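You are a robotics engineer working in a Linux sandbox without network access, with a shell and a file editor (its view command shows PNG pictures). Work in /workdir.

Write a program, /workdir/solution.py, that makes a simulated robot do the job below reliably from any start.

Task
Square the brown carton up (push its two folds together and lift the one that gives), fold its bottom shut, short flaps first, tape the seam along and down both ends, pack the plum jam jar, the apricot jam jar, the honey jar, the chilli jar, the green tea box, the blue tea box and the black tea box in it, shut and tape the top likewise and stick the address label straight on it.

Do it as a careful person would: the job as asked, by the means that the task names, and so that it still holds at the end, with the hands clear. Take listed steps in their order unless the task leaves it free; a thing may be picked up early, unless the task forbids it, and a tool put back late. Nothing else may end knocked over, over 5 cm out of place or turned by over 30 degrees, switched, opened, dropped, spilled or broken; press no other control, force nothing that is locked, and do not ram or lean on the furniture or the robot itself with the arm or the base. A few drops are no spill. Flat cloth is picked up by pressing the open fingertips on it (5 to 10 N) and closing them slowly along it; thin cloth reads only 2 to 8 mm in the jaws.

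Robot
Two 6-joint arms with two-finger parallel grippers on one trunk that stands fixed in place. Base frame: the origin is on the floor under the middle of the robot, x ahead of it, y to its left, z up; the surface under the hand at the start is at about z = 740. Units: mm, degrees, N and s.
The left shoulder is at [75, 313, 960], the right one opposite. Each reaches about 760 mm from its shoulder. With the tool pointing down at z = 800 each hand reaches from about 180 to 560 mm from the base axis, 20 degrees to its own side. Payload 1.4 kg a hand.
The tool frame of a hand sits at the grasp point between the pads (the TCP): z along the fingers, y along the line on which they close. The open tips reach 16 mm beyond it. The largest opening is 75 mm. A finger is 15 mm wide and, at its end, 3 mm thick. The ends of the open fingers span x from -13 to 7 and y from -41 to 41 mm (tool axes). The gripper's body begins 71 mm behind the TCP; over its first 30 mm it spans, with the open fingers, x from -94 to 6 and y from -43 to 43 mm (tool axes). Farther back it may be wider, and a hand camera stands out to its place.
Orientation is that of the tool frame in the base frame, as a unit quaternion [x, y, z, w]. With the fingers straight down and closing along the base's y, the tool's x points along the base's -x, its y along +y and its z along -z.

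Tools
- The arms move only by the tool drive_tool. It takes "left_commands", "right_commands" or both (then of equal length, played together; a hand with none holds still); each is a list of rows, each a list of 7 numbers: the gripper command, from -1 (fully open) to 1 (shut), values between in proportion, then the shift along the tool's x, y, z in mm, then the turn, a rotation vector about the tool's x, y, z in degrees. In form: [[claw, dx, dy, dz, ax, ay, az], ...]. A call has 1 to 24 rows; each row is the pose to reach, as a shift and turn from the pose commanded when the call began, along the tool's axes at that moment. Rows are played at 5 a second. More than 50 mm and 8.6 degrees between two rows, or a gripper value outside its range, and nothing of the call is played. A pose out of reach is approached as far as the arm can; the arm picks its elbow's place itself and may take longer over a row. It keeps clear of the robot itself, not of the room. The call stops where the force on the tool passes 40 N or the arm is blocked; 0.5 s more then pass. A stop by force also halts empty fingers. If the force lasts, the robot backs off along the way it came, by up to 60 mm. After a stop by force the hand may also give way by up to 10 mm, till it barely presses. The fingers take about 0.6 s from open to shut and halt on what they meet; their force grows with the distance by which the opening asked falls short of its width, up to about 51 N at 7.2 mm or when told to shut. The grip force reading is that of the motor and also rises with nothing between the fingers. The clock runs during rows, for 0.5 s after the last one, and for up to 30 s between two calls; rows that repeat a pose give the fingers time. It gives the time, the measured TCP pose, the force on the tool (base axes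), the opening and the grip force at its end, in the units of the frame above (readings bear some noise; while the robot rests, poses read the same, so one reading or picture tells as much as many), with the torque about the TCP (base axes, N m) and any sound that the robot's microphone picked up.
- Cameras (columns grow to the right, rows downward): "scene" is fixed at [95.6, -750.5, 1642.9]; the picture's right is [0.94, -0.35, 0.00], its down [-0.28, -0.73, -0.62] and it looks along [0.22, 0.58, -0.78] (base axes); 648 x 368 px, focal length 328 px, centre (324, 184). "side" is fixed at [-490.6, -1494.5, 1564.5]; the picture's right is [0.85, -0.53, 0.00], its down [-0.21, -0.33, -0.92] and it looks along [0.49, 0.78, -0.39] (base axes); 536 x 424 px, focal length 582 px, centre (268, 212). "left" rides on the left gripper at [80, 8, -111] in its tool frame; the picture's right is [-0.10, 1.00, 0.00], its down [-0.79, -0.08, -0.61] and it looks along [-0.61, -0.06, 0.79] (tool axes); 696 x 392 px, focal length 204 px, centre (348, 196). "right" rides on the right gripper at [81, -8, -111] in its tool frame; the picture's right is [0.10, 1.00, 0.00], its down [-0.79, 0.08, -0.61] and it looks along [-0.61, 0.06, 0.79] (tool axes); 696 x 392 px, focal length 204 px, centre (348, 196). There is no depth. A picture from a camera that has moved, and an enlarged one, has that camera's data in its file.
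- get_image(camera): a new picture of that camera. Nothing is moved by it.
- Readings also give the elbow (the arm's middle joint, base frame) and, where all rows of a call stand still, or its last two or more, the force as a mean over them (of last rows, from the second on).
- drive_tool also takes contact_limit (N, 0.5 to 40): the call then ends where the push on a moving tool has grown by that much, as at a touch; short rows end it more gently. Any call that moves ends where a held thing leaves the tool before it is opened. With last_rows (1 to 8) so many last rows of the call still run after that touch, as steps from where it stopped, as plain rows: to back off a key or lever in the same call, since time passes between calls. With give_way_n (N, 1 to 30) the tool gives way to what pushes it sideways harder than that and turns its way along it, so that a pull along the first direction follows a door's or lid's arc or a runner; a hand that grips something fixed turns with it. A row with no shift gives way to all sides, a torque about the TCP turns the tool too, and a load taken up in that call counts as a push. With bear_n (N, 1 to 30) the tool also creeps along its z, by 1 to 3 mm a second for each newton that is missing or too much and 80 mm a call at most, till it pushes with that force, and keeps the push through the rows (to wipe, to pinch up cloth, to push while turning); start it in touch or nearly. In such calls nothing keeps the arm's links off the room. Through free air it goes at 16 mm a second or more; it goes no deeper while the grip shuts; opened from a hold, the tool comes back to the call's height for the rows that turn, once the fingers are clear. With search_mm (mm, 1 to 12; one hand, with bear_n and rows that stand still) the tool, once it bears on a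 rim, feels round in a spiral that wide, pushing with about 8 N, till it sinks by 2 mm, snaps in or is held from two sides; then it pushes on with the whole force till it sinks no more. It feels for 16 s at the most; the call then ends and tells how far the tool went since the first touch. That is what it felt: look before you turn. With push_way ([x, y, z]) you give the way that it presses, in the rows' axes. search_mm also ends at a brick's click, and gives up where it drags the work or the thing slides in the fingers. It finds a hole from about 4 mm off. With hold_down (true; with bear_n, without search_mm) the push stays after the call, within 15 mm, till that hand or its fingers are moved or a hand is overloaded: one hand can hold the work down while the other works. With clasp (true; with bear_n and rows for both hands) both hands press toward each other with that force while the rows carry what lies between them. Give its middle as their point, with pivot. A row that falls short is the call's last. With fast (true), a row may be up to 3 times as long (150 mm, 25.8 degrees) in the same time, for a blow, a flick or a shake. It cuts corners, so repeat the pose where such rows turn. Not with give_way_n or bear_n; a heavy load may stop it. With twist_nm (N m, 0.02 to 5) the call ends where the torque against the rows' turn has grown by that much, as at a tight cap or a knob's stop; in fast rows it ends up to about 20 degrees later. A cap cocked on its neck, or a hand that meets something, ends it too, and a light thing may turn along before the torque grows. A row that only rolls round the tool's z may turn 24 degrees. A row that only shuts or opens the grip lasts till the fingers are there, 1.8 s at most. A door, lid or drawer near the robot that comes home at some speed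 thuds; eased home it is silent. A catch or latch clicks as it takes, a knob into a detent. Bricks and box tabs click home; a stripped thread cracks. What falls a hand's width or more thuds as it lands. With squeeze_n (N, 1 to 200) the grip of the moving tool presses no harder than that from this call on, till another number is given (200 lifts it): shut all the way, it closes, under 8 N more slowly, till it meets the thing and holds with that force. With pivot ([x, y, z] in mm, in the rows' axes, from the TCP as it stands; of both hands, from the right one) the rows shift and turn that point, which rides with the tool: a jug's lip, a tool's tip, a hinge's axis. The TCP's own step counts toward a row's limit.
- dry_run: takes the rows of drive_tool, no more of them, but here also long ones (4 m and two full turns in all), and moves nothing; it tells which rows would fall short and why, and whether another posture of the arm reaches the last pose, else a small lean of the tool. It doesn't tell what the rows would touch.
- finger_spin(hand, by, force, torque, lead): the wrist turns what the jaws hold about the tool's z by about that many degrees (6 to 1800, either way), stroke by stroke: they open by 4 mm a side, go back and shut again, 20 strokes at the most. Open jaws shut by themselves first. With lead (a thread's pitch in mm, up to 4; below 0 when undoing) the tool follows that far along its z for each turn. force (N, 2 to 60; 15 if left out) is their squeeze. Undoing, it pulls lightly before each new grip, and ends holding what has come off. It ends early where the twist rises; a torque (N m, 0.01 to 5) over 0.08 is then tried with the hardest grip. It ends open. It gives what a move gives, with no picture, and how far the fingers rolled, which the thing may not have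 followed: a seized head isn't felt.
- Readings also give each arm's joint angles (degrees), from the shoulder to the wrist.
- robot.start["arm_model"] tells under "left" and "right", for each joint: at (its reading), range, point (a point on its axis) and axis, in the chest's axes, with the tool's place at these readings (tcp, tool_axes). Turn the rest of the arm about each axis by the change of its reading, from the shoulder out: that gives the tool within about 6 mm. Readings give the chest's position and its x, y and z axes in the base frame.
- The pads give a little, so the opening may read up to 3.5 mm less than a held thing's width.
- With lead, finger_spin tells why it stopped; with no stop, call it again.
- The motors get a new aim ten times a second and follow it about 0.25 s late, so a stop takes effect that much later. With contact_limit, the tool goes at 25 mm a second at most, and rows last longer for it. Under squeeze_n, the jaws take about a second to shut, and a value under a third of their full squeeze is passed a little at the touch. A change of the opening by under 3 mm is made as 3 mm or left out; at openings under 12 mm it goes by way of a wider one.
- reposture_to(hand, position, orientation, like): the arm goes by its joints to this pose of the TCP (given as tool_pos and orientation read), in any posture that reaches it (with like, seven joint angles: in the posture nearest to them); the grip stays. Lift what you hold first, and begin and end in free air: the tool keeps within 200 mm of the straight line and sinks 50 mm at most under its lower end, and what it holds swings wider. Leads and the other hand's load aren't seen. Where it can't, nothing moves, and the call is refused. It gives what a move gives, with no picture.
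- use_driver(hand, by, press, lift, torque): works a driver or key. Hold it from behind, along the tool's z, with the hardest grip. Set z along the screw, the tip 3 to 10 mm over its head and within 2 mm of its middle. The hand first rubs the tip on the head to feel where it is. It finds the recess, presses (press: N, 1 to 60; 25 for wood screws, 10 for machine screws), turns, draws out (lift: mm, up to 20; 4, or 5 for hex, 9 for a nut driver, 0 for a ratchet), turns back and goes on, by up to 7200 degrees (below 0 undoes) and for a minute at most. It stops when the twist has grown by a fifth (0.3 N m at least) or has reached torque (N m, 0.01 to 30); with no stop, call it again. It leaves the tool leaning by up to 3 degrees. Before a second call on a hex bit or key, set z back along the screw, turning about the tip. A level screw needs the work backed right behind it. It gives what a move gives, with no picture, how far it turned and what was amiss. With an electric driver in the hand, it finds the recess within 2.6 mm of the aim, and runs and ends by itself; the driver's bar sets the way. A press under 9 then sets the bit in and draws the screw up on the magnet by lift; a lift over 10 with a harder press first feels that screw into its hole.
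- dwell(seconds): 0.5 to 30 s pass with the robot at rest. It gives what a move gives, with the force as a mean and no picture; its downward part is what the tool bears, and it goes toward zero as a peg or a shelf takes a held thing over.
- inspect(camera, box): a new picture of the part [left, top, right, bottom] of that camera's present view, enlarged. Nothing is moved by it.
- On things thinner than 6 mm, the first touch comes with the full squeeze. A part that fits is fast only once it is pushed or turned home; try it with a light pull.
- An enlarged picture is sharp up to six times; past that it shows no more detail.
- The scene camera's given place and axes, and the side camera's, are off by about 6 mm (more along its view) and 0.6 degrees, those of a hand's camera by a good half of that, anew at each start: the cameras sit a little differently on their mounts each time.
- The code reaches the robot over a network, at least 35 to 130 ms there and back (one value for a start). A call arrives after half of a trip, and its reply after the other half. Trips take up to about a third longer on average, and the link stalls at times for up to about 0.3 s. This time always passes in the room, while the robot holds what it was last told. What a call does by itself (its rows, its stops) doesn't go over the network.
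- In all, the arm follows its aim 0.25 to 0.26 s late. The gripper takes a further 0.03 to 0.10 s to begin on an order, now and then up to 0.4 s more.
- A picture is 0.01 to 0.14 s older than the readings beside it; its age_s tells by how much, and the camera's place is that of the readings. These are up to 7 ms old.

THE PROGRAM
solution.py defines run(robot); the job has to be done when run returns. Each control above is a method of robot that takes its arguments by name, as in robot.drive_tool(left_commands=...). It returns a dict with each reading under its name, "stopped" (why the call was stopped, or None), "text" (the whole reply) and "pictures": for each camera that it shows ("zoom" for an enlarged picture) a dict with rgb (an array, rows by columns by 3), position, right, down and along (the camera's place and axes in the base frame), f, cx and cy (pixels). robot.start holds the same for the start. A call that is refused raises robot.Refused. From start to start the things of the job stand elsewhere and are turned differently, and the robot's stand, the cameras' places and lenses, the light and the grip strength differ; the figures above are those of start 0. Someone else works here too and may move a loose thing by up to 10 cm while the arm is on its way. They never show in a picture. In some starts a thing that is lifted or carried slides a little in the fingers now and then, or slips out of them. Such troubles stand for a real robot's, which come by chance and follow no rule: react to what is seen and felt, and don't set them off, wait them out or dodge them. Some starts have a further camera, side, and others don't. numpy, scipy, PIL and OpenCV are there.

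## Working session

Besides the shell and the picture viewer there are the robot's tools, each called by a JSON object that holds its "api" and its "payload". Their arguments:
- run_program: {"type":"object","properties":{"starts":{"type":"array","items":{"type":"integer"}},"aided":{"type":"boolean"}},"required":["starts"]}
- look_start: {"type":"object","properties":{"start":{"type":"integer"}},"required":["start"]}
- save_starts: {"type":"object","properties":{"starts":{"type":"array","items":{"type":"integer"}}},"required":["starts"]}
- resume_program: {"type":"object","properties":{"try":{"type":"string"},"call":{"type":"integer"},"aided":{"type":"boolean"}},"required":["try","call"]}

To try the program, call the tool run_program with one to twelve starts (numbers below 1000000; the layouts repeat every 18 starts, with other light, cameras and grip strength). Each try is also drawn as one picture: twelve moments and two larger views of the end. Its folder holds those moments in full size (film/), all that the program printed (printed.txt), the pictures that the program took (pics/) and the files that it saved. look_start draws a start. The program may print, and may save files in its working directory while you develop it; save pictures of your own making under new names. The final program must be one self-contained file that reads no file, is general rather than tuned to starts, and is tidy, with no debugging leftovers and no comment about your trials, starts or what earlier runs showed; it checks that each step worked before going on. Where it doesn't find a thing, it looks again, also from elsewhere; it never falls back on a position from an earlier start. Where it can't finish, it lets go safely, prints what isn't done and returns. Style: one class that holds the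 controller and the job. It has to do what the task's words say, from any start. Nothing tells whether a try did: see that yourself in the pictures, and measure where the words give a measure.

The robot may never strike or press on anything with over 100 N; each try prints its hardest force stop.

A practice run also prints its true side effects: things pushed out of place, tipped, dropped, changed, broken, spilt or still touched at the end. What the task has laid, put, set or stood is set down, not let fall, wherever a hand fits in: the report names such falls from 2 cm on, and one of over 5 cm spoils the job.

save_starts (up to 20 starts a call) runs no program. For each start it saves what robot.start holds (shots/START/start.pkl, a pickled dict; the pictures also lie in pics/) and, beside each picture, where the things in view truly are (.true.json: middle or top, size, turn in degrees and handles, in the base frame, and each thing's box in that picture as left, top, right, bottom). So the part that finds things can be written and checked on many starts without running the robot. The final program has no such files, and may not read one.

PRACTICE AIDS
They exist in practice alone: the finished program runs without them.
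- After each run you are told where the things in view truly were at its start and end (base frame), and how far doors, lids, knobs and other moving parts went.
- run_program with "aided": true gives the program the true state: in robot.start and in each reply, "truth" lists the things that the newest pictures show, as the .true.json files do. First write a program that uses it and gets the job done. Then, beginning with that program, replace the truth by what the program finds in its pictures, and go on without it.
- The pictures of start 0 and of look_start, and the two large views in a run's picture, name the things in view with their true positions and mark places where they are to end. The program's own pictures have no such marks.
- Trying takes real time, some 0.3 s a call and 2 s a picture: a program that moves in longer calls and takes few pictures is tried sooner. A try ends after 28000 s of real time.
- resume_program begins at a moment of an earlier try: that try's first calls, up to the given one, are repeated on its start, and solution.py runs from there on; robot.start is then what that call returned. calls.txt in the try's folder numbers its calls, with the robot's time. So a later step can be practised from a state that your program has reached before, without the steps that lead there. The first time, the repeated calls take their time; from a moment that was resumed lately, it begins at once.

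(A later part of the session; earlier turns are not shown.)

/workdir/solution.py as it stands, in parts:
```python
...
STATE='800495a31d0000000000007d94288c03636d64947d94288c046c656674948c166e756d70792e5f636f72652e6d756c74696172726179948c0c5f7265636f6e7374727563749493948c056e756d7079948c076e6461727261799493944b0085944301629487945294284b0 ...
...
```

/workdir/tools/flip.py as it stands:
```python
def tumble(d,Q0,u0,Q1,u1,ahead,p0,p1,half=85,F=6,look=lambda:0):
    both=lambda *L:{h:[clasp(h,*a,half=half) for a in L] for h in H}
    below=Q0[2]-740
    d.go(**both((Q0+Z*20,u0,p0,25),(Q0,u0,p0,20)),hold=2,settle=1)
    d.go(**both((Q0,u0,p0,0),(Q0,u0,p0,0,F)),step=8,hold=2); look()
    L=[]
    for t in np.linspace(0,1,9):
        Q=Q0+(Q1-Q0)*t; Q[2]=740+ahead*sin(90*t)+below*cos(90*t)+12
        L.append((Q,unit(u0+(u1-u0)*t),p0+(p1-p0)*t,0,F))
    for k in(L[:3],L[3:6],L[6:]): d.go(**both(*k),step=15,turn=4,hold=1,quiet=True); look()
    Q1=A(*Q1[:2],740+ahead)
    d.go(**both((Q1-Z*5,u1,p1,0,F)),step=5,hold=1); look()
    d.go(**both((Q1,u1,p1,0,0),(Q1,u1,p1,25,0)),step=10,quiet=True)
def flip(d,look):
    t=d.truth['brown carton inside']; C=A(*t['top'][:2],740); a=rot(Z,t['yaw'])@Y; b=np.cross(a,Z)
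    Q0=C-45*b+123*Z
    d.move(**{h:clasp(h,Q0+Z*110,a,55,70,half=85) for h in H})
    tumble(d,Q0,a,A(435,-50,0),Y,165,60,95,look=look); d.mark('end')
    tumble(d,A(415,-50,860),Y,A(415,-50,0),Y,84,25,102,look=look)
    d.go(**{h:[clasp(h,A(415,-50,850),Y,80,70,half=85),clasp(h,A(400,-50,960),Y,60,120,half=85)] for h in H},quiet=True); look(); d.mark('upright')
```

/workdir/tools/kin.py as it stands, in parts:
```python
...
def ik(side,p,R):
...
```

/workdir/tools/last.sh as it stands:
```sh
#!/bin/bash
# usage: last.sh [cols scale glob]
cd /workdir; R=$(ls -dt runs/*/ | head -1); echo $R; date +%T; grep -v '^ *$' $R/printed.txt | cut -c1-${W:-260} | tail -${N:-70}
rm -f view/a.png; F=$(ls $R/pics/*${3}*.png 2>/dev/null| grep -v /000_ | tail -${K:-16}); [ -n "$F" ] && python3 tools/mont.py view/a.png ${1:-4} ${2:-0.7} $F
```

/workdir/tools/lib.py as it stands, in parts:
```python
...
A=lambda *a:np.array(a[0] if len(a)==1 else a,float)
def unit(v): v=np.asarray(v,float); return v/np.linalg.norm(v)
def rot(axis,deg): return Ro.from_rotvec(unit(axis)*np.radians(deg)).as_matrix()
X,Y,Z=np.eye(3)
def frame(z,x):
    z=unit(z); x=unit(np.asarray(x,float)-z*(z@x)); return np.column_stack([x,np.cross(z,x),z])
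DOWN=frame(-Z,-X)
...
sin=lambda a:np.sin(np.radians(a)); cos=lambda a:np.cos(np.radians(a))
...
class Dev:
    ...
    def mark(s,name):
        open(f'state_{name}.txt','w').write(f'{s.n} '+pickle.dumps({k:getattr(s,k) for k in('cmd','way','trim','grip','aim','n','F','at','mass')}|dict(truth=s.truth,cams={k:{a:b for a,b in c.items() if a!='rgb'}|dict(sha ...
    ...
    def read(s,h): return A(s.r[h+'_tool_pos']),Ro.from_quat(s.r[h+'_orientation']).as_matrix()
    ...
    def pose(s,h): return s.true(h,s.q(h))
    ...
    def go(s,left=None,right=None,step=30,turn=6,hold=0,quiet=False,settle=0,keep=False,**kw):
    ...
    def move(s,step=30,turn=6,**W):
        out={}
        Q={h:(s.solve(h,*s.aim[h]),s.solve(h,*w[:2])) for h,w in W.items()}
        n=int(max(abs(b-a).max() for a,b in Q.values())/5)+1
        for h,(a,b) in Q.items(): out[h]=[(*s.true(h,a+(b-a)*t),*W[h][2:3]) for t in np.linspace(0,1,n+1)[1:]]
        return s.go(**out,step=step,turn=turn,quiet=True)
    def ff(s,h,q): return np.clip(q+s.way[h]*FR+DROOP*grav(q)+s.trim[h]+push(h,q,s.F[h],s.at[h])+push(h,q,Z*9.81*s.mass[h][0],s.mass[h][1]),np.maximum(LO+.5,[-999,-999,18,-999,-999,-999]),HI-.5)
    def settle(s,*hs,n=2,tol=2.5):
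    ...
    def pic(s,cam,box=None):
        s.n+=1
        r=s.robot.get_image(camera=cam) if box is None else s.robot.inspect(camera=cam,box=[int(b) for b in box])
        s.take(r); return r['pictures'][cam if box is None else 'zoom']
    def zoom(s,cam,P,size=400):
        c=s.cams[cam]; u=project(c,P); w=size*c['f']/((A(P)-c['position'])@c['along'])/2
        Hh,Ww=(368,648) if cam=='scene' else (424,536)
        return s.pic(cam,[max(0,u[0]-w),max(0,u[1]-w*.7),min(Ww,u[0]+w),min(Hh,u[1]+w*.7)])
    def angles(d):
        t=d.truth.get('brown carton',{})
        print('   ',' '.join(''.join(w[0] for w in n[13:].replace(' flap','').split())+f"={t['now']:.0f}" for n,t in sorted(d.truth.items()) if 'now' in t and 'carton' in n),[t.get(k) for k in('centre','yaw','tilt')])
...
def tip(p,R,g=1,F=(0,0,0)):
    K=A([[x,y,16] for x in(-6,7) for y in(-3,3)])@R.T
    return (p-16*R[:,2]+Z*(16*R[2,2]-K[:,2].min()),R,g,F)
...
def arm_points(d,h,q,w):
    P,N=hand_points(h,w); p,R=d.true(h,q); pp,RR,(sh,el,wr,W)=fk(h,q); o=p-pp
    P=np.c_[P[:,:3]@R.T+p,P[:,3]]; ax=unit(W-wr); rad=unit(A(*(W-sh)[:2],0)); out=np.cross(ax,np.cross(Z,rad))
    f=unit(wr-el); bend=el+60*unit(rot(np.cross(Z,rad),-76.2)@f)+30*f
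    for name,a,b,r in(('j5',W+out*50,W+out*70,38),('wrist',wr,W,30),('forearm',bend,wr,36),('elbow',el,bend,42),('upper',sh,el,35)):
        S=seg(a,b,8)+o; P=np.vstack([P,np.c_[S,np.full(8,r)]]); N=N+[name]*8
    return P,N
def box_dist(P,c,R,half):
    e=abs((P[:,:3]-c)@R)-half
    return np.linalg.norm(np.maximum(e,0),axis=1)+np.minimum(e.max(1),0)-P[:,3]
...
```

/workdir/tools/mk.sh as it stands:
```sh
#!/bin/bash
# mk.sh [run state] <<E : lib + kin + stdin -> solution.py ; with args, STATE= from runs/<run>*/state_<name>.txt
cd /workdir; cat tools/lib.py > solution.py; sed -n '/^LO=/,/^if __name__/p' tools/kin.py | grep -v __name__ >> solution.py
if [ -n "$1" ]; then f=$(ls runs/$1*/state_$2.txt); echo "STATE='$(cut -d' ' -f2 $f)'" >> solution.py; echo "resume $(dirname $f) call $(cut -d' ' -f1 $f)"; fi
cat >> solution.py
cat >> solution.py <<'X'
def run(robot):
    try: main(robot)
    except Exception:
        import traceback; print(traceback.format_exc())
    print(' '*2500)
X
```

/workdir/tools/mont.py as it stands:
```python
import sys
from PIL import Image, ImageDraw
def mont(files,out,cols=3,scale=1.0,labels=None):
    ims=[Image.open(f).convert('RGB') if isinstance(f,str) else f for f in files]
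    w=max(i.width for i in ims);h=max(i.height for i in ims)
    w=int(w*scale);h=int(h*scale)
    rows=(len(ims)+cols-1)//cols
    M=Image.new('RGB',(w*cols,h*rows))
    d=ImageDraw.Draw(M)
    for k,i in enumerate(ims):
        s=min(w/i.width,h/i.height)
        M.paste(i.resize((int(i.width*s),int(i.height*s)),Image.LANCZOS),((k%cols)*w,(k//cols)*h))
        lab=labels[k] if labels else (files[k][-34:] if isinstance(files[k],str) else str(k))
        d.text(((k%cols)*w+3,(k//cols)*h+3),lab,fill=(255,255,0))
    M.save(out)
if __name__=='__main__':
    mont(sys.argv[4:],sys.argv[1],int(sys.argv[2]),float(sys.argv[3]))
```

View /workdir/view/a.png

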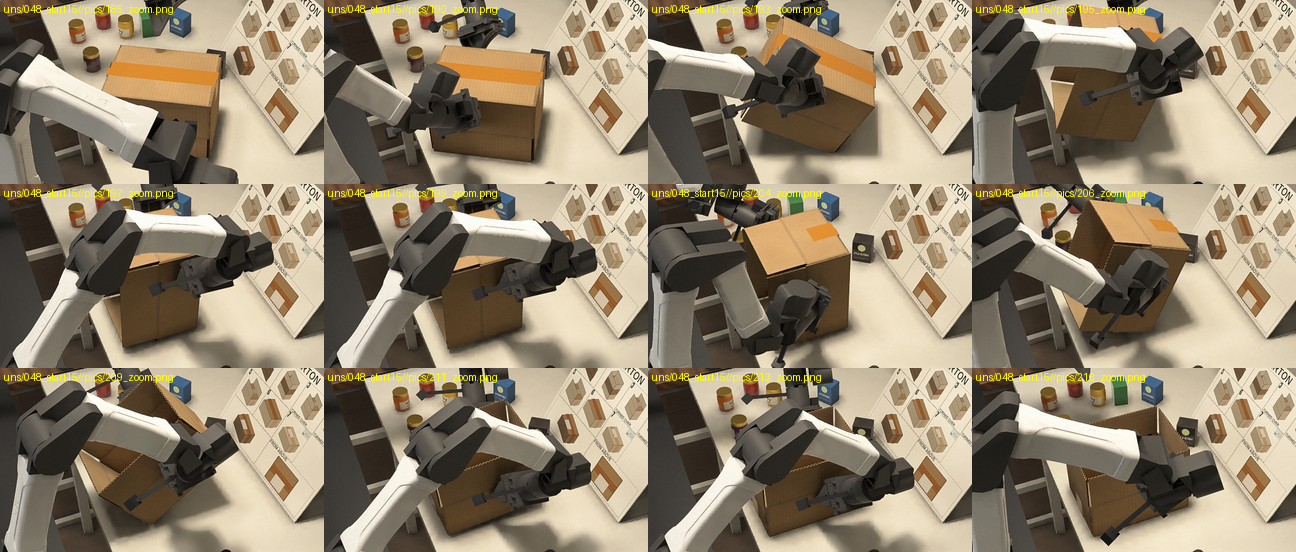

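```bash
cd /workdir
cat > tools/pack.py <<'E'
def upright(d):
    t=d.truth['brown carton']; u=-rot(Z,t['yaw'])@X
    if u[1]-u[0]<0: u=-u
    n=rot(Z,t['yaw']-90)@X
    return A(*t['centre'][:2],740)+87*n,u,np.cross(u,Z)
def margin(h,p,R):
    q,m=ik(h,p,R); return min(m,q[2]-25,160-q[2])
def lean(h,p,R,*a):
    t=np.cross(unit((p-A(60,300 if h=='left' else -300,0))*[1,1,0]),Z)
    for k in range(0,60,2):
        if margin(h,p,rot(t,k)@R)>7: break
    return (p,rot(t,k)@R,*a)
def drag(d,C1,yaw1):
    C,u,v=upright(d); y0=np.degrees(np.arctan2(v[1],v[0]))
    def pinch(t,g,back=0):
        u=rot(Z,y0+(yaw1-y0)*t)@Y; v=np.cross(u,Z); R=frame(-Z*cos(25)-u*sin(25),u)
        return C+(C1-C)*t+87*v+30*u+175*Z-R[:,2]*back,R,g
    d.move(left=pinch(0,-.3,70)); d.go(left=pinch(0,-.3,40),settle=1,quiet=True); d.go(left=pinch(0,-.3),step=15,quiet=True); d.go(left=pinch(0,1),hold=3,quiet=True)
    d.go(left=[pinch(t,1) for t in np.linspace(0,1,6)[1:]],step=15,turn=4,settle=1); d.go(left=pinch(1,.3),hold=2,quiet=True); d.go(left=pinch(1,.3,70),quiet=True)
def grasp(top,x,tilt,depth=14):
    R=frame(-Z*cos(tilt)-x*sin(tilt),x)
    return top-Z*(depth-7*cos(tilt))-R[:,2]*9,R
def item(d,n):
    t=d.truth[n]; return A(*t['centre'][:2],740+t['size'][2]),t['size'],t['yaw']
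def others(d,n):
    B={}
    for k,t in d.truth.items():
        if k.endswith(('jar','box')) and k!=n: B[k]=(A(t['centre']),rot(Z,t['yaw']),A(t['size'])/2*(.93 if 'jar' in k else 1))
    C,u,v=upright(d); B['carton']=(C+Z*93,np.column_stack([u,v,Z]),A(124,90,94))
    return B
def room(d,h,pose,w,B):
    P,N=arm_points(d,h,ik(h,*pose[:2])[0],w)
    return min(min(box_dist(P,*b).min() for b in B.values()),np.maximum(P[:,0]-P[:,3]-175,P[:,2]-P[:,3]-900).min())
def best(d,n,tilts,depth=14):
    top,size,yaw=item(d,n); B=others(d,n); out=[]
    for tilt in tilts:
        for a in (range(0,360,10) if 'jar' in n else (yaw,yaw+180) if len(tilts)==1 else yaw+np.arange(4)*90):
            g=grasp(top,rot(Z,a)@X,tilt,depth); m=margin('left',*g)
            if m>6: out.append((min(room(d,'left',g,70,B),25)+min(m,25)*.3,a,tilt))
    return max(out) if out else (-99,0,0)
def take(d,g,look):
    p,R=g; d.move(left=lean('left',p+Z*110,R,-.85)); d.go(left=lean('left',p+Z*35,R),settle=1,quiet=True); d.go(left=(p,R),step=15,settle=1)
    d.go(left=(p,R,1),hold=4,squeeze_n=20,quiet=True); w=d.r['left_gripper_width']; print('   width',w,d.r['left_grip_force']); assert w>30
    d.go(left=lean('left',p+Z*40,R),step=15,quiet=True); d.go(left=lean('left',p+Z*110,R),quiet=True); return w
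def put(d,g,w,open=10):
    p,R=g; d.go(left=lean('left',p+Z*25,R),settle=1,step=20,quiet=True); d.go(left=(p-Z*3,R),step=8,hold=1)
    d.go(left=(p,R,1-(w+open)/37.5),hold=3,quiet=True); d.go(left=lean('left',p+Z*40,R),step=15,quiet=True)
def pack(d,look):
    C,u,v=upright(d); P=lambda a,b,c:C+a*u+b*v+c*Z
    slots={'jar':[(-58,48,v),(-58,-48,-v),(91,0,u),(54,48,v)],'box':[(-2,46,v),(-2,-46,-v),(52,-46,-v)]}
    for n in sorted([k for k in d.truth if k.endswith(('jar','box'))],key=lambda k:('box' in k,np.hypot(*(A(d.truth[k]['centre'])[:2]-[60,300])))):
        s,a,tilt=best(d,n,[-8]); print(n,d.truth[n]['size'],round(s),a)
        if s<12:
            s,a,tilt=best(d,n,range(0,70,10),25); print(' fetch',round(s),a,tilt); top,size,yaw=item(d,n)
            w=take(d,grasp(top,rot(Z,a)@X,tilt,25),look)
            g=grasp(A(450,360,top[2]),-X,tilt,25); d.move(left=lean('left',g[0]+Z*110,g[1])); put(d,g,w,20); d.go(left=lean('left',g[0]+Z*110,g[1]),quiet=True); d.pic('left'); look()
            s,a,tilt=best(d,n,[-8]); print(n,round(s),a)
        top,size,yaw=item(d,n); g=grasp(top,rot(Z,a)@X,-8); w=take(d,g,look)
        a,b,x=slots[n[-3:]].pop(0); p,R=grasp(P(a,b,size[2]+(7 if abs(a)>20 else 3.5)),x,-8)
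        d.go(left=lean('left',A(*g[0][:2],1015),g[1]),quiet=True); d.move(left=lean('left',A(*P(np.clip(a,0,70),b*.8,0)[:2],1015),R))
        d.go(left=[lean('left',P(np.clip(a,0,80),b*.9,200),R),lean('left',P(a,b,150),R)],step=20,quiet=True)
        put(d,(p,R),w); d.pic('left'); t=d.truth[n]; print('   at',(A(t['centre'])-C)@np.column_stack([u,v,Z]),t['tilt'],'want',a,b)
        d.go(left=[lean('left',P(a,b,150),R),lean('left',P(np.clip(a,0,80),b*.9,230),R)],quiet=True); look()
    d.mark('packed')
E
cat > /tmp/m.py <<'E'
def main(robot):
    d=Dev(robot,state=STATE)
    def look(tag=''): d.zoom('scene',A(430,100,800),700); C,u,v=upright(d); print(tag,C,np.degrees(np.arctan2(v[1],v[0])).round(),end=''); d.angles()
    d.move(right=(A(300,-420,1000),DOWN)); look()
    drag(d,A(400,40,740),53); d.move(left=(A(330,330,1000),DOWN)); d.pic('left'); look(); d.mark('spot')
    for k,t in d.truth.items():
        if 'carton' in k: print({a:b for a,b in t.items() if a in('name','centre','size','yaw','top')})
    pack(d,look)
E
cat tools/flap.py tools/pack.py /tmp/m.py | tools/mk.sh 048 upright
```

```text
resume runs/048_start15 call 178
```

{"api": "resume_program", "payload": {"try": "runs/048_start15", "call": 178, "aided": true}}

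```text
start 15: the program ran to its end; ended at 551 s after 109 calls; force stops 1, the hardest at 43 N; side effects: parcel tea is still touched; parcel back top is still touched; picture: runs/049_start15/film.png
truly, at the start (base frame, mm): brown carton middle [463.0, 70.0, 742.0], turned -90.0 degrees; plum jam jar middle [343.0, 237.0, 771.0], turned -158.0 degrees; brown carton inside top [418.0, 70.0, 828.0], turned -90.0 degrees; apricot jam jar middle [340.0, 377.0, 771.0], turned 73.0 degrees; honey jar middle [478.0, 342.0, 771.0], turned -95.0 degrees; chilli jar middle [429.0, 412.0, 771.0], turned 163.0 degrees; green tea box middle [541.0, 331.0, 774.0], turned 80.0 degrees; blue tea box middle [631.0, 294.0, 774.0], turned 121.0 degrees; black tea box middle [644.0, 83.0, 774.0], turned -38.0 degrees; address label middle [513.0, -455.0, 815.0], turned -90.0 degrees; brown carton back bottom flap middle [369.0, -100.0, 752.0], turned to 0.0 degrees (shut 90.0, open 0.0); brown carton front bottom flap middle [369.0, 70.0, 742.0], turned to 0.0 degrees (shut 90.0, open 0.0); brown carton right bottom flap middle [373.0, -135.0, 745.0], turned to -0.0 degrees (shut 90.0, open 0.0); brown carton left bottom flap middle [373.0, 105.0, 749.0], turned to 0.0 degrees (shut 90.0, open 0.0); brown carton back wall middle [463.0, -100.0, 752.0], turned to 178.0 degrees (shut 90.0, open 0.0); brown carton right wall middle [463.0, -135.0, 745.0], turned to 2.0 degrees (shut 90.0, open 0.0)
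truly, at the end (base frame, mm): brown carton middle [316.0, -63.0, 792.0], turned 144.0 degrees; plum jam jar middle [442.0, 19.0, 778.0], turned 18.0 degrees; brown carton inside top [366.0, 7.0, 748.0], turned 144.0 degrees; apricot jam jar middle [382.0, -63.0, 778.0], turned 97.0 degrees; chilli jar middle [296.0, 61.0, 778.0], turned 47.0 degrees; green tea box middle [468.0, 123.0, 887.0], turned -128.0 degrees; blue tea box middle [631.0, 294.0, 774.0], turned 121.0 degrees; black tea box middle [644.0, 83.0, 774.0], turned -38.0 degrees; address label middle [513.0, -455.0, 815.0], turned -90.0 degrees; brown carton back top flap middle [422.0, 91.0, 884.0], turned to -18.2 degrees (shut 90.0, open 0.0); brown carton back wall middle [414.0, 80.0, 792.0], turned to 91.3 degrees (shut 90.0, open 0.0); brown carton left top flap middle [463.0, -62.0, 882.0], turned to 1.0 degrees (shut 90.0, open 0.0); brown carton right top flap middle [266.0, 79.0, 882.0], turned to 1.0 degrees (shut 90.0, open 0.0); brown carton back bottom flap middle [389.0, 45.0, 742.0], turned to 90.0 degrees (shut 90.0, open 0.0); brown carton left wall middle [464.0, -62.0, 792.0], turned to 88.7 degrees (shut 90.0, open 0.0); brown carton front top flap middle [316.0, -63.0, 886.0], turned to 0.8 degrees (shut 90.0, open 0.0)
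truly, parts that move: brown carton back bottom flap turns from 90 (shut) to 0 (open) degrees: 0 at the start, 0 to 90.2 on the way, 90 at the end; brown carton front bottom flap turns from 90 (shut) to 0 (open) degrees: 0 at the start, 0 to 90.2 on the way, 90.1 at the end; brown carton right bottom flap turns from 90 (shut) to 0 (open) degrees: -0 at the start, -0 to 90 on the way, 89.8 at the end; brown carton left bottom flap turns from 90 (shut) to 0 (open) degrees: 0 at the start, 0 to 90 on the way, 89.8 at the end; brown carton back wall turns from 90 (shut) to 0 (open) degrees: 178 at the start, 91.3 to 178 on the way, 91.3 at the end; brown carton right wall turns from 90 (shut) to 0 (open) degrees: 2 at the start, 2 to 88.7 on the way, 88.7 at the end; brown carton left wall turns from 90 (shut) to 0 (open) degrees: 88.7 at the start, 88.7 to 88.7 on the way, 88.7 at the end; brown carton back top flap turns from 90 (shut) to 0 (open) degrees: -0.8 at the start, -19.2 to 6 on the way, -18.2 at the end
```

```bash
cd /workdir; W=150 K=12 tools/last.sh 4 .5
```

```text
runs/049_start15/
12:16:53
 [422. -47. 740.] 90.0    bb=90 bt=-1 bw=91 fb=90 ft=1 lb=90 lt=1 lw=89 rb=90 rt=1 rw=89 [[422.0, -134.0, 792.0], 180.0, 90]
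[187] go t=371 l p=[429.2 128.5 915.3] e=[0.8 1.  0.3] r=[ 0.1  0.1 -0.8] F=[-2.6  0.3 -0.9] w=2.7 q=[ 25  15 102  34  85  -8] 
 [401.6  41.6 740. ] 52.0    bb=90 bt=-0 bw=91 fb=90 ft=1 lb=90 lt=1 lw=89 rb=90 rt=1 rw=89 [[348.0, -27.0, 792.0], 142.0, 90]
{'name': 'brown carton', 'centre': [348.0, -27.0, 792.0], 'size': [240.0, 101.0, 4.0], 'yaw': 142.0}
{'name': 'brown carton inside', 'top': [473.0, -68.0, 956.0], 'size': [228.0, 158.0], 'yaw': -24.0}
{'name': 'brown carton back bottom flap', 'centre': [426.0, 78.0, 742.0]}
{'name': 'brown carton front bottom flap', 'centre': [422.0, -92.0, 742.0]}
{'name': 'brown carton right bottom flap', 'centre': [339.0, 91.0, 746.0]}
{'name': 'brown carton left bottom flap', 'centre': [499.0, -50.0, 746.0]}
{'name': 'brown carton back wall', 'centre': [452.0, 112.0, 792.0]}
{'name': 'brown carton right wall', 'centre': [304.0, 117.0, 792.0]}
{'name': 'brown carton left wall', 'centre': [534.0, -49.0, 938.0]}
{'name': 'brown carton left top flap', 'centre': [496.0, -32.0, 882.0]}
{'name': 'brown carton right top flap', 'centre': [305.0, 117.0, 882.0]}
{'name': 'brown carton front top flap', 'centre': [349.0, -27.0, 886.0]}
{'name': 'brown carton back top flap', 'centre': [453.0, 112.0, 886.0]}
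plum jam jar [46.0, 46.0, 62.0] 29 240
[196] go t=383 l p=[343.1 236.8 804.2] e=[-0.6 -1.3  0.3] r=[-0.1  0.1  0.1] F=[0.2 0.8 0.9] w=69.0 q=[  1  21 123  36  83  64] 
   width 42.9 16.1
[207] go t=410 l p=[476.4  45.9 812.2] e=[0.4 3.2 4.4] r=[0.2 0.1 0.5] F=[-0.5 -1.6  5.5] w=42.9 q=[ 41  53  67  57  98 -84] 
   at [-55.7  52.9  38. ] 0 want -58 48
 [401.6  41.6 740. ] 52.0    bb=90 bt=-0 bw=91 fb=90 ft=1 lb=90 lt=1 lw=89 rb=90 rt=1 rw=89 [[348.0, -27.0, 792.0], 142.0, 90]
apricot jam jar [46.0, 46.0, 62.0] 32 210
[217] go t=426 l p=[339.5 377.1 803.5] e=[-1.6 -0.5 -0.3] r=[-0.1  0.1  0.5] F=[0.6 0.1 0.8] w=69.0 q=[-19  29 111  44  89  15] 
   width 43.3 16.1
[226] go t=443 l p=[417.6 -29.3 811.9] e=[-0.9  1.7  4.1] r=[ 0.2  0.2 -0.2] F=[-0.2  1.4  3. ] w=43.3 q=[36 53 67 57 82 91] 
   at [-53.9 -48.7  38. ] 0 want -58 -48
 [401.6  41.6 740. ] 52.0    bb=90 bt=-0 bw=91 fb=90 ft=1 lb=90 lt=1 lw=89 rb=90 rt=1 rw=89 [[348.0, -27.0, 792.0], 142.0, 90]
chilli jar [46.0, 46.0, 62.0] 30 260
[237] go t=458 l p=[430.3 413.5 804.8] e=[1.1 0.2 1. ] r=[-0.1 -0.6 -0.4] F=[0.3 1.2 1. ] w=69.4 q=[-26  40  91  49  84  57] 
   width 48.4 0.2
[246] go t=474 l p=[332.   95.1 815.8] e=[ 1.1 -1.7  7.9] r=[-0.5 -0.3 -0.2] F=[ 1.3 -0.6  8.1] w=42.9 q=[38 37 94 52 90  4] 
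   at [88.2  1.5 38. ] 0 want 91 0
 [401.6  41.6 740. ] 52.0    bb=90 bt=-0 bw=91 fb=90 ft=1 lb=90 lt=1 lw=89 rb=90 rt=1 rw=89 [[348.0, -27.0, 792.0], 142.0, 90]
honey jar [46.0, 46.0, 62.0] 16 170
[256] go t=487 l p=[485.8 340.8 804.4] e=[ 6.6 -1.   0.5] r=[-0.2 -1.2 -0.4] F=[-3.2 -0.8  0.2] w=69.0 q=[ -3  56  62  64  92 -10] 
   width 48.4 0.1
[266] go t=505 l p=[384.5 114.2 813.7] e=[-3.3  2.5  5.8] r=[0.5 0.  0.5] F=[-1.4 -0.3  5.5] w=42.1 q=[ 42  29 108  40  99 -82] 
   at [58.9 59.9 38. ] 0 want 54 48
 [401.6  41.6 740. ] 52.0    bb=90 bt=-0 bw=91 fb=90 ft=1 lb=90 lt=1 lw=89 rb=90 rt=1 rw=89 [[348.0, -27.0, 792.0], 142.0, 90]
green tea box [52.0, 40.0, 68.0] 24 260.0
[277] go t=527 l p=[542.8 332.  809.9] e=[ 1.5 -0.2  0. ] r=[ 0.4 -0.5  0.2] F=[0.7 0.2 1.6] w=69.0 q=[-11  58  57  63  83  72] 
   width 48.8 0.0
  ## 287 stops so far: 1, the hardest at 43 N
  ## 287 stopped in row 3 (left hand): the force on the tool passed its limit at 43 N (the readings are from after the stop); the commanded pose is no
[287] STOP t=551 l p=[456.6 112.2 924.9] e=[0. 0. 0.] r=[0. 0. 0.] F=[0.  2.2 6.1] w=39.0 q=[ 40  30  84  59 112 -85] stopped in row 3 (left hand): th
[287] STOP t=551 r p=[ 302.  -422.1 1002. ] e=[ 2.  -2.1  2. ] r=[-0.4  0.5  0.3] F=[-0.1 -0.5  0.7] w=0.0 q=[-22  10  89  83  91 -26] stopped in row 
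Traceback (most recent call last):
  File "solution.py", line 362, in run
    try: main(robot)
         ~~~~^^^^^^^
  File "solution.py", line 360, in main
    pack(d,look)
    ~~~~^^^^^^^^
  File "solution.py", line 350, in pack
    put(d,(p,R),w); d.pic('left'); t=d.truth[n]; print('   at',(A(t['centre'])-C)@np.column_stack([u,v,Z]),t['tilt'],'want',a,b)
    ~~~^^^^^^^^^^^
  File "solution.py", line 334, in put
    p,R=g; d.go(left=lean('left',p+Z*25,R),settle=1,step=20,quiet=True); d.go(left=(p-Z*3,R),step=8,hold=1)
           ~~~~^^^^^^^^^^^^^^^^^^^^^^^^^^^^^^^^^^^^^^^^^^^^^^^^^^^^^^^^
  File "solution.py", line 98, in go
    if settle and not r['stopped']: s.settle(*W,n=settle)
                                    ~~~~~~~~^^^^^^^^^^^^^
  File "solution.py", line 118, in settle
    s.send(rows)
    ~~~~~~^^^^^^
  File "solution.py", line 78, in send
    if r['stopped']: s.show('STOP'); raise RuntimeError(r['stopped'])
                                     ^^^^^^^^^^^^^^^^^^^^^^^^^^^^^^^^
RuntimeError: stopped in row 3 (left hand): the force on the tool passed its limit at 43 N (the readings are from after the stop); the commanded pose 
```

View /workdir/view/a.png

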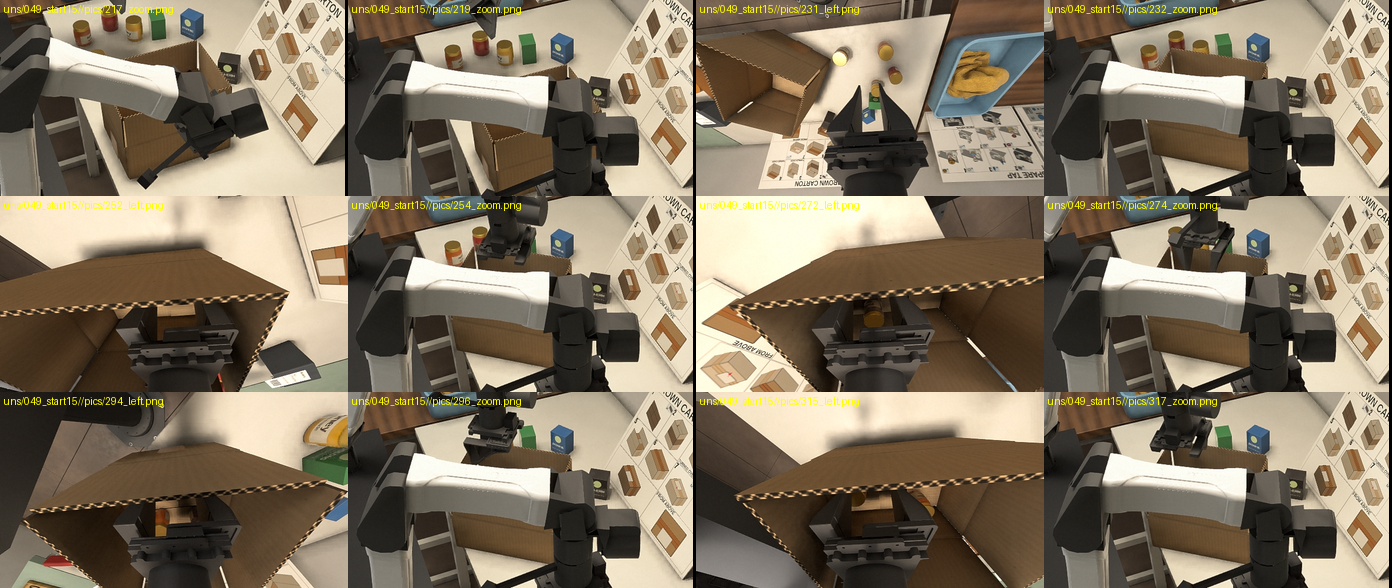

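```bash
cd /workdir
python3 - <<'E'
s=open('/workdir/tools/lib.py').read()
s=s.replace("""    def ff(s,h,q):""","""    def jaws(s,h,g,**kw):
        s.grip[h]=g; s.n+=1; return s.take(s.robot.drive_tool(**{h+'_commands':[[g,0,0,0,0,0,0]]},**kw))
    def ff(s,h,q):""")
open('/workdir/tools/lib.py','w').write(s)
s=open('/workdir/tools/pack.py').read()
s=s.replace("d.go(left=(p,R,1),hold=4,squeeze_n=20,quiet=True); w=","t0=d.r['time']; d.jaws('left',1,squeeze_n=20); print('   t',round(d.r['time']-t0,1),d.r['left_gripper_width'],d.r['left_grip_force'],end=''); d.jaws('left',1); w=")
s=s.replace("d.go(left=(p,R,1-(w+open)/37.5),hold=3,quiet=True);","d.go(left=(p,R),quiet=True); d.jaws('left',1-(w+open)/37.5);")
s=s.replace("quiet=True); look()\n    d.mark('packed')","quiet=True); look(); d.mark(n.split()[0])\n    d.mark('packed')")
s=s.replace("A(*g[0][:2],1015)","A(*g[0][:2],1030)").replace("[:2],1015),R))","[:2],1030),R))")
s=s.replace("d.go(left=(p,R),step=15,settle=1)","d.go(left=(p,R),step=15,settle=1,quiet=True)")
open('/workdir/tools/pack.py','w').write(s)
E
cat > /tmp/m.py <<'E'
def main(robot):
    d=Dev(robot,state=STATE)
    def look(tag=''): d.zoom('scene',A(430,100,800),700); C,u,v=upright(d); print(tag,C,np.degrees(np.arctan2(v[1],v[0])).round())
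    d.move(right=(A(200,-560,1000),DOWN)); look()
    pack(d,look); d.move(left=lean('left',A(390,50,1060),DOWN)); d.pic('left'); d.mark('seen')
E
cat tools/flap.py tools/pack.py /tmp/m.py | tools/mk.sh 049 spot
```

```text
resume runs/049_start15 call 192
```

{"api": "resume_program", "payload": {"try": "runs/049_start15", "call": 192, "aided": true}}

```text
start 15: the program ran to its end; ended at 634 s after 157 calls; force stops 0; side effects: parcel jam is still touched; parcel back top is still touched; picture: runs/050_start15/film.png
truly, at the start (base frame, mm): brown carton middle [463.0, 70.0, 742.0], turned -90.0 degrees; plum jam jar middle [343.0, 237.0, 771.0], turned -158.0 degrees; brown carton inside top [418.0, 70.0, 828.0], turned -90.0 degrees; apricot jam jar middle [340.0, 377.0, 771.0], turned 73.0 degrees; honey jar middle [478.0, 342.0, 771.0], turned -95.0 degrees; chilli jar middle [429.0, 412.0, 771.0], turned 163.0 degrees; green tea box middle [541.0, 331.0, 774.0], turned 80.0 degrees; blue tea box middle [631.0, 294.0, 774.0], turned 121.0 degrees; black tea box middle [644.0, 83.0, 774.0], turned -38.0 degrees; address label middle [513.0, -455.0, 815.0], turned -90.0 degrees; brown carton back bottom flap middle [369.0, -100.0, 752.0], turned to 0.0 degrees (shut 90.0, open 0.0); brown carton front bottom flap middle [369.0, 70.0, 742.0], turned to 0.0 degrees (shut 90.0, open 0.0); brown carton right bottom flap middle [373.0, -135.0, 745.0], turned to -0.0 degrees (shut 90.0, open 0.0); brown carton left bottom flap middle [373.0, 105.0, 749.0], turned to 0.0 degrees (shut 90.0, open 0.0); brown carton back wall middle [463.0, -100.0, 752.0], turned to 178.0 degrees (shut 90.0, open 0.0); brown carton right wall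 middle [463.0, -135.0, 745.0], turned to 2.0 degrees (shut 90.0, open 0.0)
truly, at the end (base frame, mm): brown carton middle [500.0, 10.0, 835.0], turned 145.0 degrees; plum jam jar middle [624.0, 95.0, 783.0], turned 14.0 degrees; apricot jam jar middle [596.0, 60.0, 794.0], turned 96.0 degrees; honey jar middle [534.0, 157.0, 783.0], turned 154.0 degrees; chilli jar middle [497.0, 182.0, 783.0], turned 11.0 degrees; green tea box middle [578.0, 123.0, 783.0], turned -125.0 degrees; black tea box middle [663.0, 124.0, 778.0], turned -35.0 degrees; address label middle [513.0, -455.0, 815.0], turned -90.0 degrees; brown carton left wall middle [646.0, 11.0, 813.0], turned to 88.7 degrees (shut 90.0, open 0.0); brown carton left bottom flap middle [603.0, 24.0, 767.0], turned to 89.7 degrees (shut 90.0, open 0.0); brown carton back wall middle [592.0, 150.0, 790.0], turned to 91.3 degrees (shut 90.0, open 0.0); brown carton left top flap middle [660.0, 29.0, 899.0], turned to -1.4 degrees (shut 90.0, open 0.0); brown carton back bottom flap middle [561.0, 105.0, 752.0], turned to 89.9 degrees (shut 90.0, open 0.0); brown carton back top flap middle [607.0, 171.0, 880.0], turned to -2.2 degrees (shut 90.0, open 0.0); brown carton front bottom flap middle [516.0, 33.0, 775.0], turned to 90.0 degrees (shut 90.0, open 0.0); carton leaflet middle [787.0, -50.0, 873.0], turned -90.0 degrees
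truly, parts that move: brown carton back bottom flap turns from 90 (shut) to 0 (open) degrees: 0 at the start, 0 to 90 on the way, 89.9 at the end; brown carton front bottom flap turns from 90 (shut) to 0 (open) degrees: 0 at the start, 0 to 90.1 on the way, 90 at the end; brown carton right bottom flap turns from 90 (shut) to 0 (open) degrees: -0 at the start, -0 to 89.8 on the way, 89.7 at the end; brown carton left bottom flap turns from 90 (shut) to 0 (open) degrees: 0 at the start, 0 to 89.8 on the way, 89.7 at the end; brown carton back wall turns from 90 (shut) to 0 (open) degrees: 178 at the start, 91.3 to 178 on the way, 91.3 at the end; brown carton right wall turns from 90 (shut) to 0 (open) degrees: 2 at the start, 2 to 88.7 on the way, 88.7 at the end; brown carton back top flap turns from 90 (shut) to 0 (open) degrees: -0.6 at the start, -9.5 to 0.4 on the way, -2.2 at the end; brown carton front top flap turns from 90 (shut) to 0 (open) degrees: 0.9 at the start, 0.8 to 0.9 on the way, 0.8 at the end
```

```bash
cd /workdir; W=120 K=6 tools/last.sh 3 .6
```

```text
runs/050_start15/
12:28:04
 [401.6  41.6 740. ] 52.0
plum jam jar [46.0, 46.0, 62.0] 29 240
   t 2.7 42.9 16.1   width 42.9 16.0
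[211] go t=413 l p=[474.1  41.3 811.3] e=[-2.  -1.4  3.5] r=[0.2 0.1 0.1] F=[-0.5 -1.9  3.5] w=42.9 q=[ 41  53  66  57  
   at [-56.1  50.7  38. ] 0 want -58 48
 [401.6  41.6 740. ] 52.0
apricot jam jar [46.0, 46.0, 62.0] 32 210
   t 2.7 43.3 16.7   width 43.3 16.7
[232] go t=447 l p=[414.9 -30.7 813. ] e=[-3.6  0.3  5.1] r=[-0.   0.  -0.7] F=[-0.7  0.8  4. ] w=43.3 q=[36 52 67 57 82
   at [-53.5 -51.5  38. ] 0 want -58 -48
 [401.6  41.6 740. ] 52.0
chilli jar [46.0, 46.0, 62.0] 30 260
   t 2.6 42.9 16.0   width 42.9 16.5
[254] go t=480 l p=[330.2  95.3 815.9] e=[-0.6 -1.5  8.1] r=[-0.4 -0.1 -0.2] F=[ 0.1 -0.2  6.6] w=42.9 q=[39 37 95 52 90
   at [86.   1.9 38. ] 0 want 91 0
 [401.6  41.6 740. ] 52.0
honey jar [46.0, 46.0, 62.0] 16 170
   t 2.6 43.3 16.2   width 43.3 16.1
[274] go t=512 l p=[386.5 114.2 812.2] e=[-1.3  2.6  4.3] r=[0.6 0.1 0.5] F=[-1.6  0.8  4.1] w=42.9 q=[ 42  30 107  40  
   at [57.6 53.3 38. ] 0 want 54 48
 [401.6  41.6 740. ] 52.0
green tea box [52.0, 40.0, 68.0] 24 260.0
   t 2.7 39.0 16.1   width 39.0 16.5
[297] go t=560 l p=[429.9  75.  817.1] e=[-0.8 -0.6  6.7] r=[-0.3 -0.  -0.2] F=[-0.9 -1.2  4.6] w=39.0 q=[ 41  39  89  4
   at [-0.3 49.  37. ] 0 want -2 46
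 [401.6  41.6 740. ] 52.0
blue tea box [52.0, 40.0, 68.0] -99 0
 fetch 19 121.0 40
   t 3.0 39.0 16.2   width 39.0 15.9
[316] go t=587 l p=[444.3 359.7 794.6] e=[ 0.1 -0.3  2.3] r=[ 0.3 -0.3 -0.7] F=[-0.4  0.5  2.7] w=39.0 q=[-12  18 138 -2
 [401.6  41.6 740. ] 52.0
blue tea box 30 179.0
   t 2.8 39.0 16.4   width 39.0 16.3
[336] go t=615 l p=[373.5   4.2 819.5] e=[-2.1 -0.9  9.2] r=[-0.5 -0.1 -0.5] F=[2.3 0.8 7.1] w=39.0 q=[36 39 89 47 82 90
   at [ -0.5 -53.6  37. ] 0 want -2 -46
 [401.6  41.6 740. ] 52.0
black tea box [52.0, 40.0, 68.0] -99 0
 fetch 14 142.0 40
   t 5.0 0.0 1.3   width 0.0 0.2
Traceback (most recent call last):
  File "solution.py", line 361, in run
    try: main(robot)
         ~~~~^^^^^^^
  File "solution.py", line 359, in main
    pack(d,look); d.move(left=lean('left',A(390,50,1060),DOWN)); d.pic('left'); d.mark('seen')
    ~~~~^^^^^^^^
  File "solution.py", line 345, in pack
    w=take(d,grasp(top,rot(Z,a)@X,tilt,25),look)
  File "solution.py", line 333, in take
    t0=d.r['time']; d.jaws('left',1,squeeze_n=20); print('   t',round(d.r['time']-t0,1),d.r['left_gripper_width'],d.r['l
                                                                                                                        
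AssertionError
```

View /workdir/view/a.png

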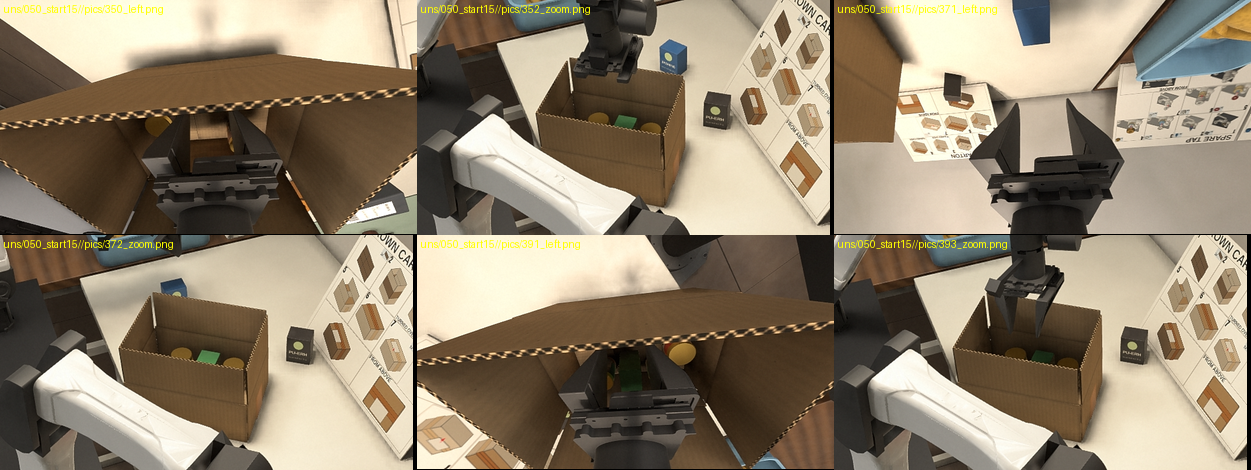

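```bash
cd /workdir
python3 - <<'E'
s=open('/workdir/tools/pack.py').read()
s=s.replace("p,R=g; d.move(left=lean('left',p+Z*110,R,-.85)); ","p,R=g; d.go(left=lean('left',A(*d.aim['left'][0][:2],1030),d.aim['left'][1]),quiet=True); d.move(left=lean('left',A(*p[:2],1020),R,-.85)); ")
s=s.replace("d.move(left=lean('left',g[0]+Z*110,g[1])); put","d.go(left=lean('left',A(*top[:2],1030),d.aim['left'][1]),quiet=True); d.move(left=lean('left',g[0]+Z*210,g[1])); put")
s=s.replace("def pack(d,look):","def pack(d,look,only=None):").replace("        s,a,tilt=best(d,n,[-8]); print(n,d.truth","        if only and n!=only: slots[n[-3:]].pop(0); continue\n        s,a,tilt=best(d,n,[-8]); print(n,d.truth")
s=s.replace("key=lambda k:('box' in k,","key=lambda k:('box' in k,k==only,")
open('/workdir/tools/pack.py','w').write(s)
E
cat > /tmp/m.py <<'E'
def main(robot):
    d=Dev(robot,state=STATE)
    def look(tag=''): d.zoom('scene',A(430,100,800),700); C,u,v=upright(d); print(tag,C,np.degrees(np.arctan2(v[1],v[0])).round())
    pack(d,look,'black tea box'); d.move(left=lean('left',A(390,50,1060),DOWN)); d.pic('left'); d.mark('seen')
    C,u,v=upright(d); R=frame(-Z*cos(25)+u*sin(25),-u); R=rot(u,-25)@frame(-Z,-v)
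    R=rot(v,20)@R if (rot(v,20)@R)[:,2]@u>0 else rot(v,-20)@R
    w=lambda a,z,F=0:tip(C+a*u+z*Z,R,1,F*u)
    d.move(right=w(-150,200)); d.go(right=w(-135,60),settle=1,quiet=True); d.go(right=w(-127,60),step=5)
    for F in(3,4,5,6,7,8,10,12):
        d.go(right=w(-127,60,F),hold=3,quiet=True); print(F,(d.pose('right')[0]-d.aim['right'][0])@u,A(d.r['right_wrist_force'])@u,end=''); look()
E
cat tools/flap.py tools/pack.py /tmp/m.py | tools/mk.sh 050 blue
```

```text
resume runs/050_start15 call 342
```

{"api": "resume_program", "payload": {"try": "runs/050_start15", "call": 342, "aided": true}}

```text
start 15: the program ran to its end; ended at 636 s after 10 calls; force stops 0; side effects: none; picture: runs/051_start15/film.png
truly, at the start (base frame, mm): brown carton middle [463.0, 70.0, 742.0], turned -90.0 degrees; plum jam jar middle [343.0, 237.0, 771.0], turned -158.0 degrees; brown carton inside top [418.0, 70.0, 828.0], turned -90.0 degrees; apricot jam jar middle [340.0, 377.0, 771.0], turned 73.0 degrees; honey jar middle [478.0, 342.0, 771.0], turned -95.0 degrees; chilli jar middle [429.0, 412.0, 771.0], turned 163.0 degrees; green tea box middle [541.0, 331.0, 774.0], turned 80.0 degrees; blue tea box middle [631.0, 294.0, 774.0], turned 121.0 degrees; black tea box middle [644.0, 83.0, 774.0], turned -38.0 degrees; address label middle [513.0, -455.0, 815.0], turned -90.0 degrees; brown carton back bottom flap middle [369.0, -100.0, 752.0], turned to 0.0 degrees (shut 90.0, open 0.0); brown carton front bottom flap middle [369.0, 70.0, 742.0], turned to 0.0 degrees (shut 90.0, open 0.0); brown carton right bottom flap middle [373.0, -135.0, 745.0], turned to -0.0 degrees (shut 90.0, open 0.0); brown carton left bottom flap middle [373.0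, 105.0, 749.0], turned to 0.0 degrees (shut 90.0, open 0.0); brown carton back wall middle [463.0, -100.0, 752.0], turned to 178.0 degrees (shut 90.0, open 0.0); brown carton right wall middle [463.0, -135.0, 745.0], turned to 2.0 degrees (shut 90.0, open 0.0)
truly, at the end (base frame, mm): brown carton middle [348.0, -27.0, 792.0], turned 142.0 degrees; plum jam jar middle [476.0, 47.0, 778.0], turned 14.0 degrees; apricot jam jar middle [412.0, -32.0, 778.0], turned 94.0 degrees; honey jar middle [389.0, 118.0, 778.0], turned 148.0 degrees; chilli jar middle [335.0, 96.0, 778.0], turned 44.0 degrees; green tea box middle [433.0, 80.0, 777.0], turned -129.0 degrees; blue tea box middle [368.0, 1.0, 777.0], turned -129.0 degrees; black tea box middle [633.0, 90.0, 774.0], turned -38.0 degrees; address label middle [513.0, -455.0, 815.0], turned -90.0 degrees; brown carton back top flap middle [453.0, 113.0, 886.0], turned to -1.4 degrees (shut 90.0, open 0.0); brown carton left top flap middle [496.0, -32.0, 882.0], turned to 1.0 degrees (shut 90.0, open 0.0); carton leaflet middle [787.0, -50.0, 873.0], turned -90.0 degrees; brown carton left wall middle [497.0, -33.0, 792.0], turned to 88.7 degrees (shut 90.0, open 0.0); brown carton back wall middle [452.0, 112.0, 792.0], turned to 91.3 degrees (shut 90.0, open 0.0); brown carton left bottom flap middle [462.0, -7.0, 745.0], turned to 89.7 degrees (shut 90.0, open 0.0); brown carton back bottom flap middle [426.0, 78.0, 742.0], turned to 90.0 degrees (shut 90.0, open 0.0)
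truly, parts that move: brown carton back bottom flap turns from 90 (shut) to 0 (open) degrees: 0 at the start, 0 to 90 on the way, 90 at the end; brown carton front bottom flap turns from 90 (shut) to 0 (open) degrees: 0 at the start, 0 to 0 on the way, 0 at the end; brown carton right bottom flap turns from 90 (shut) to 0 (open) degrees: -0 at the start, -0 to 89.8 on the way, 89.7 at the end; brown carton left bottom flap turns from 90 (shut) to 0 (open) degrees: 0 at the start, 0 to 89.8 on the way, 89.7 at the end; brown carton back wall turns from 90 (shut) to 0 (open) degrees: 178 at the start, 91.3 to 178 on the way, 91.3 at the end; brown carton right wall turns from 90 (shut) to 0 (open) degrees: 2 at the start, 2 to 88.7 on the way, 88.7 at the end; brown carton right top flap turns from 90 (shut) to 0 (open) degrees: 1.1 at the start, 1 to 1.1 on the way, 1 at the end; brown carton back top flap turns from 90 (shut) to 0 (open) degrees: -0.5 at the start, -1.4 to -0.5 on the way, -1.4 at the end
```

```bash
cd /workdir; W=120 K=12 tools/last.sh 6 .35
```

```text
runs/051_start15/
12:37:43
black tea box [52.0, 40.0, 68.0] -99 0
 fetch 14 142.0 40
   t 2.7 39.0 15.9   width 39.0 16.0
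  ## 352 stopped in row 3 (left hand): the held thing left the tool; the commanded pose is now the measured one
[352] STOP t=636 l p=[639.8  90.  900.3] e=[0. 0. 0.] r=[0. 0. 0.] F=[-0.4  0.  -0.7] w=21.8 q=[ 18  54  47  36  78 -12]
[352] STOP t=636 r p=[ 197.2 -562.1 1001.9] e=[-2.8 -2.1  1.9] r=[-0.1  0.9  0.2] F=[ 0.3 -0.3 -1. ] w=0.0 q=[-54  11  8
Traceback (most recent call last):
  File "solution.py", line 367, in run
    try: main(robot)
         ~~~~^^^^^^^
  File "solution.py", line 359, in main
    pack(d,look,'black tea box'); d.move(left=lean('left',A(390,50,1060),DOWN)); d.pic('left'); d.mark('seen')
    ~~~~^^^^^^^^^^^^^^^^^^^^^^^^
  File "solution.py", line 346, in pack
    w=take(d,grasp(top,rot(Z,a)@X,tilt,25),look)
  File "solution.py", line 334, in take
    d.go(left=lean('left',p+Z*40,R),step=15,quiet=True); d.go(left=lean('left',p+Z*110,R),quiet=True); return w
                                                         ~~~~^^^^^^^^^^^^^^^^^^^^^^^^^^^^^^^^^^^^^^^^
  File "solution.py", line 97, in go
    r=s.send(rows,**kw)
  File "solution.py", line 78, in send
    if r['stopped']: s.show('STOP'); raise RuntimeError(r['stopped'])
                                     ^^^^^^^^^^^^^^^^^^^^^^^^^^^^^^^^
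RuntimeError: stopped in row 3 (left hand): the held thing left the tool; the commanded pose is now the measured one
```

View /workdir/view/a.png

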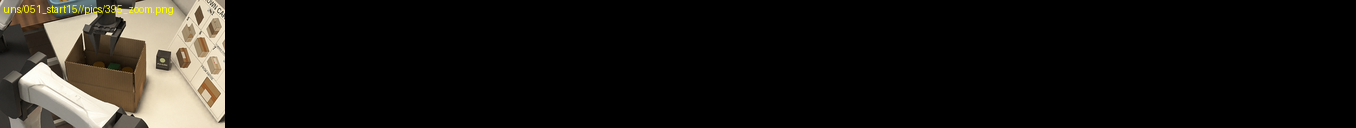

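```bash
cd /workdir; grep -v '^ *$' runs/042*/printed.txt | cut -c1-200 | head -8; tail -5 runs/042*/calls.txt; tail -6 runs/051*/calls.txt; ls runs/042*/film runs/051*/film; python3 tools/mont.py view/a.png 4 .5 $(ls runs/042*/film/* | tail -4) $(ls runs/051*/film/* | tail -4)
```

```text
  ## 2 heard: thud
  ## 2 stopped in row 1 (right hand): the held thing left the tool; the commanded pose is now the measured one
[2] STOP t=278 l p=[195.4 692.1 987.4] e=[0. 0. 0.] r=[0. 0. 0.] F=[ 0.6 -0.3  0.1] w=0.0 q=[-67  36  53  85  91 -64] stopped in row 1 (right hand): the held thing left the tool;
[2] STOP t=278 r p=[ 488.5 -274.1 1210.9] e=[ -5.1 -12.3  28.9] r=[ 2.6 -7.3 -1.5] F=[ 0.4 -0.2 -0.8] w=0.0 q=[ -4 -14 109  -3  70  -3] stopped in row 1 (right hand): the held thing left the tool;
Traceback (most recent call last):
  File "solution.py", line 303, in run
    try: main(robot)
         ~~~~^^^^^^^
136 272.1 s drive_tool
137 272.2 s inspect
138 272.2 s inspect
139 277.0 s drive_tool
140 278.3 s drive_tool
347 628.3 s drive_tool
348 629.3 s drive_tool
349 632.0 s drive_tool
350 632.7 s drive_tool
351 633.9 s drive_tool
352 635.5 s drive_tool
runs/042_start15/film:
00_230s.png
01_230s.png
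02_243s.png
03_243s.png
04_243s.png
05_261s.png
06_261s.png
07_277s.png
08_277s.png
09_277s.png
10_278s.png
11_278s.png

runs/051_start15/film:
00_377s.png
01_399s.png
02_423s.png
03_445s.png
04_473s.png
05_499s.png
06_499s.png
07_527s.png
08_556s.png
09_586s.png
10_618s.png
11_636s.png
```

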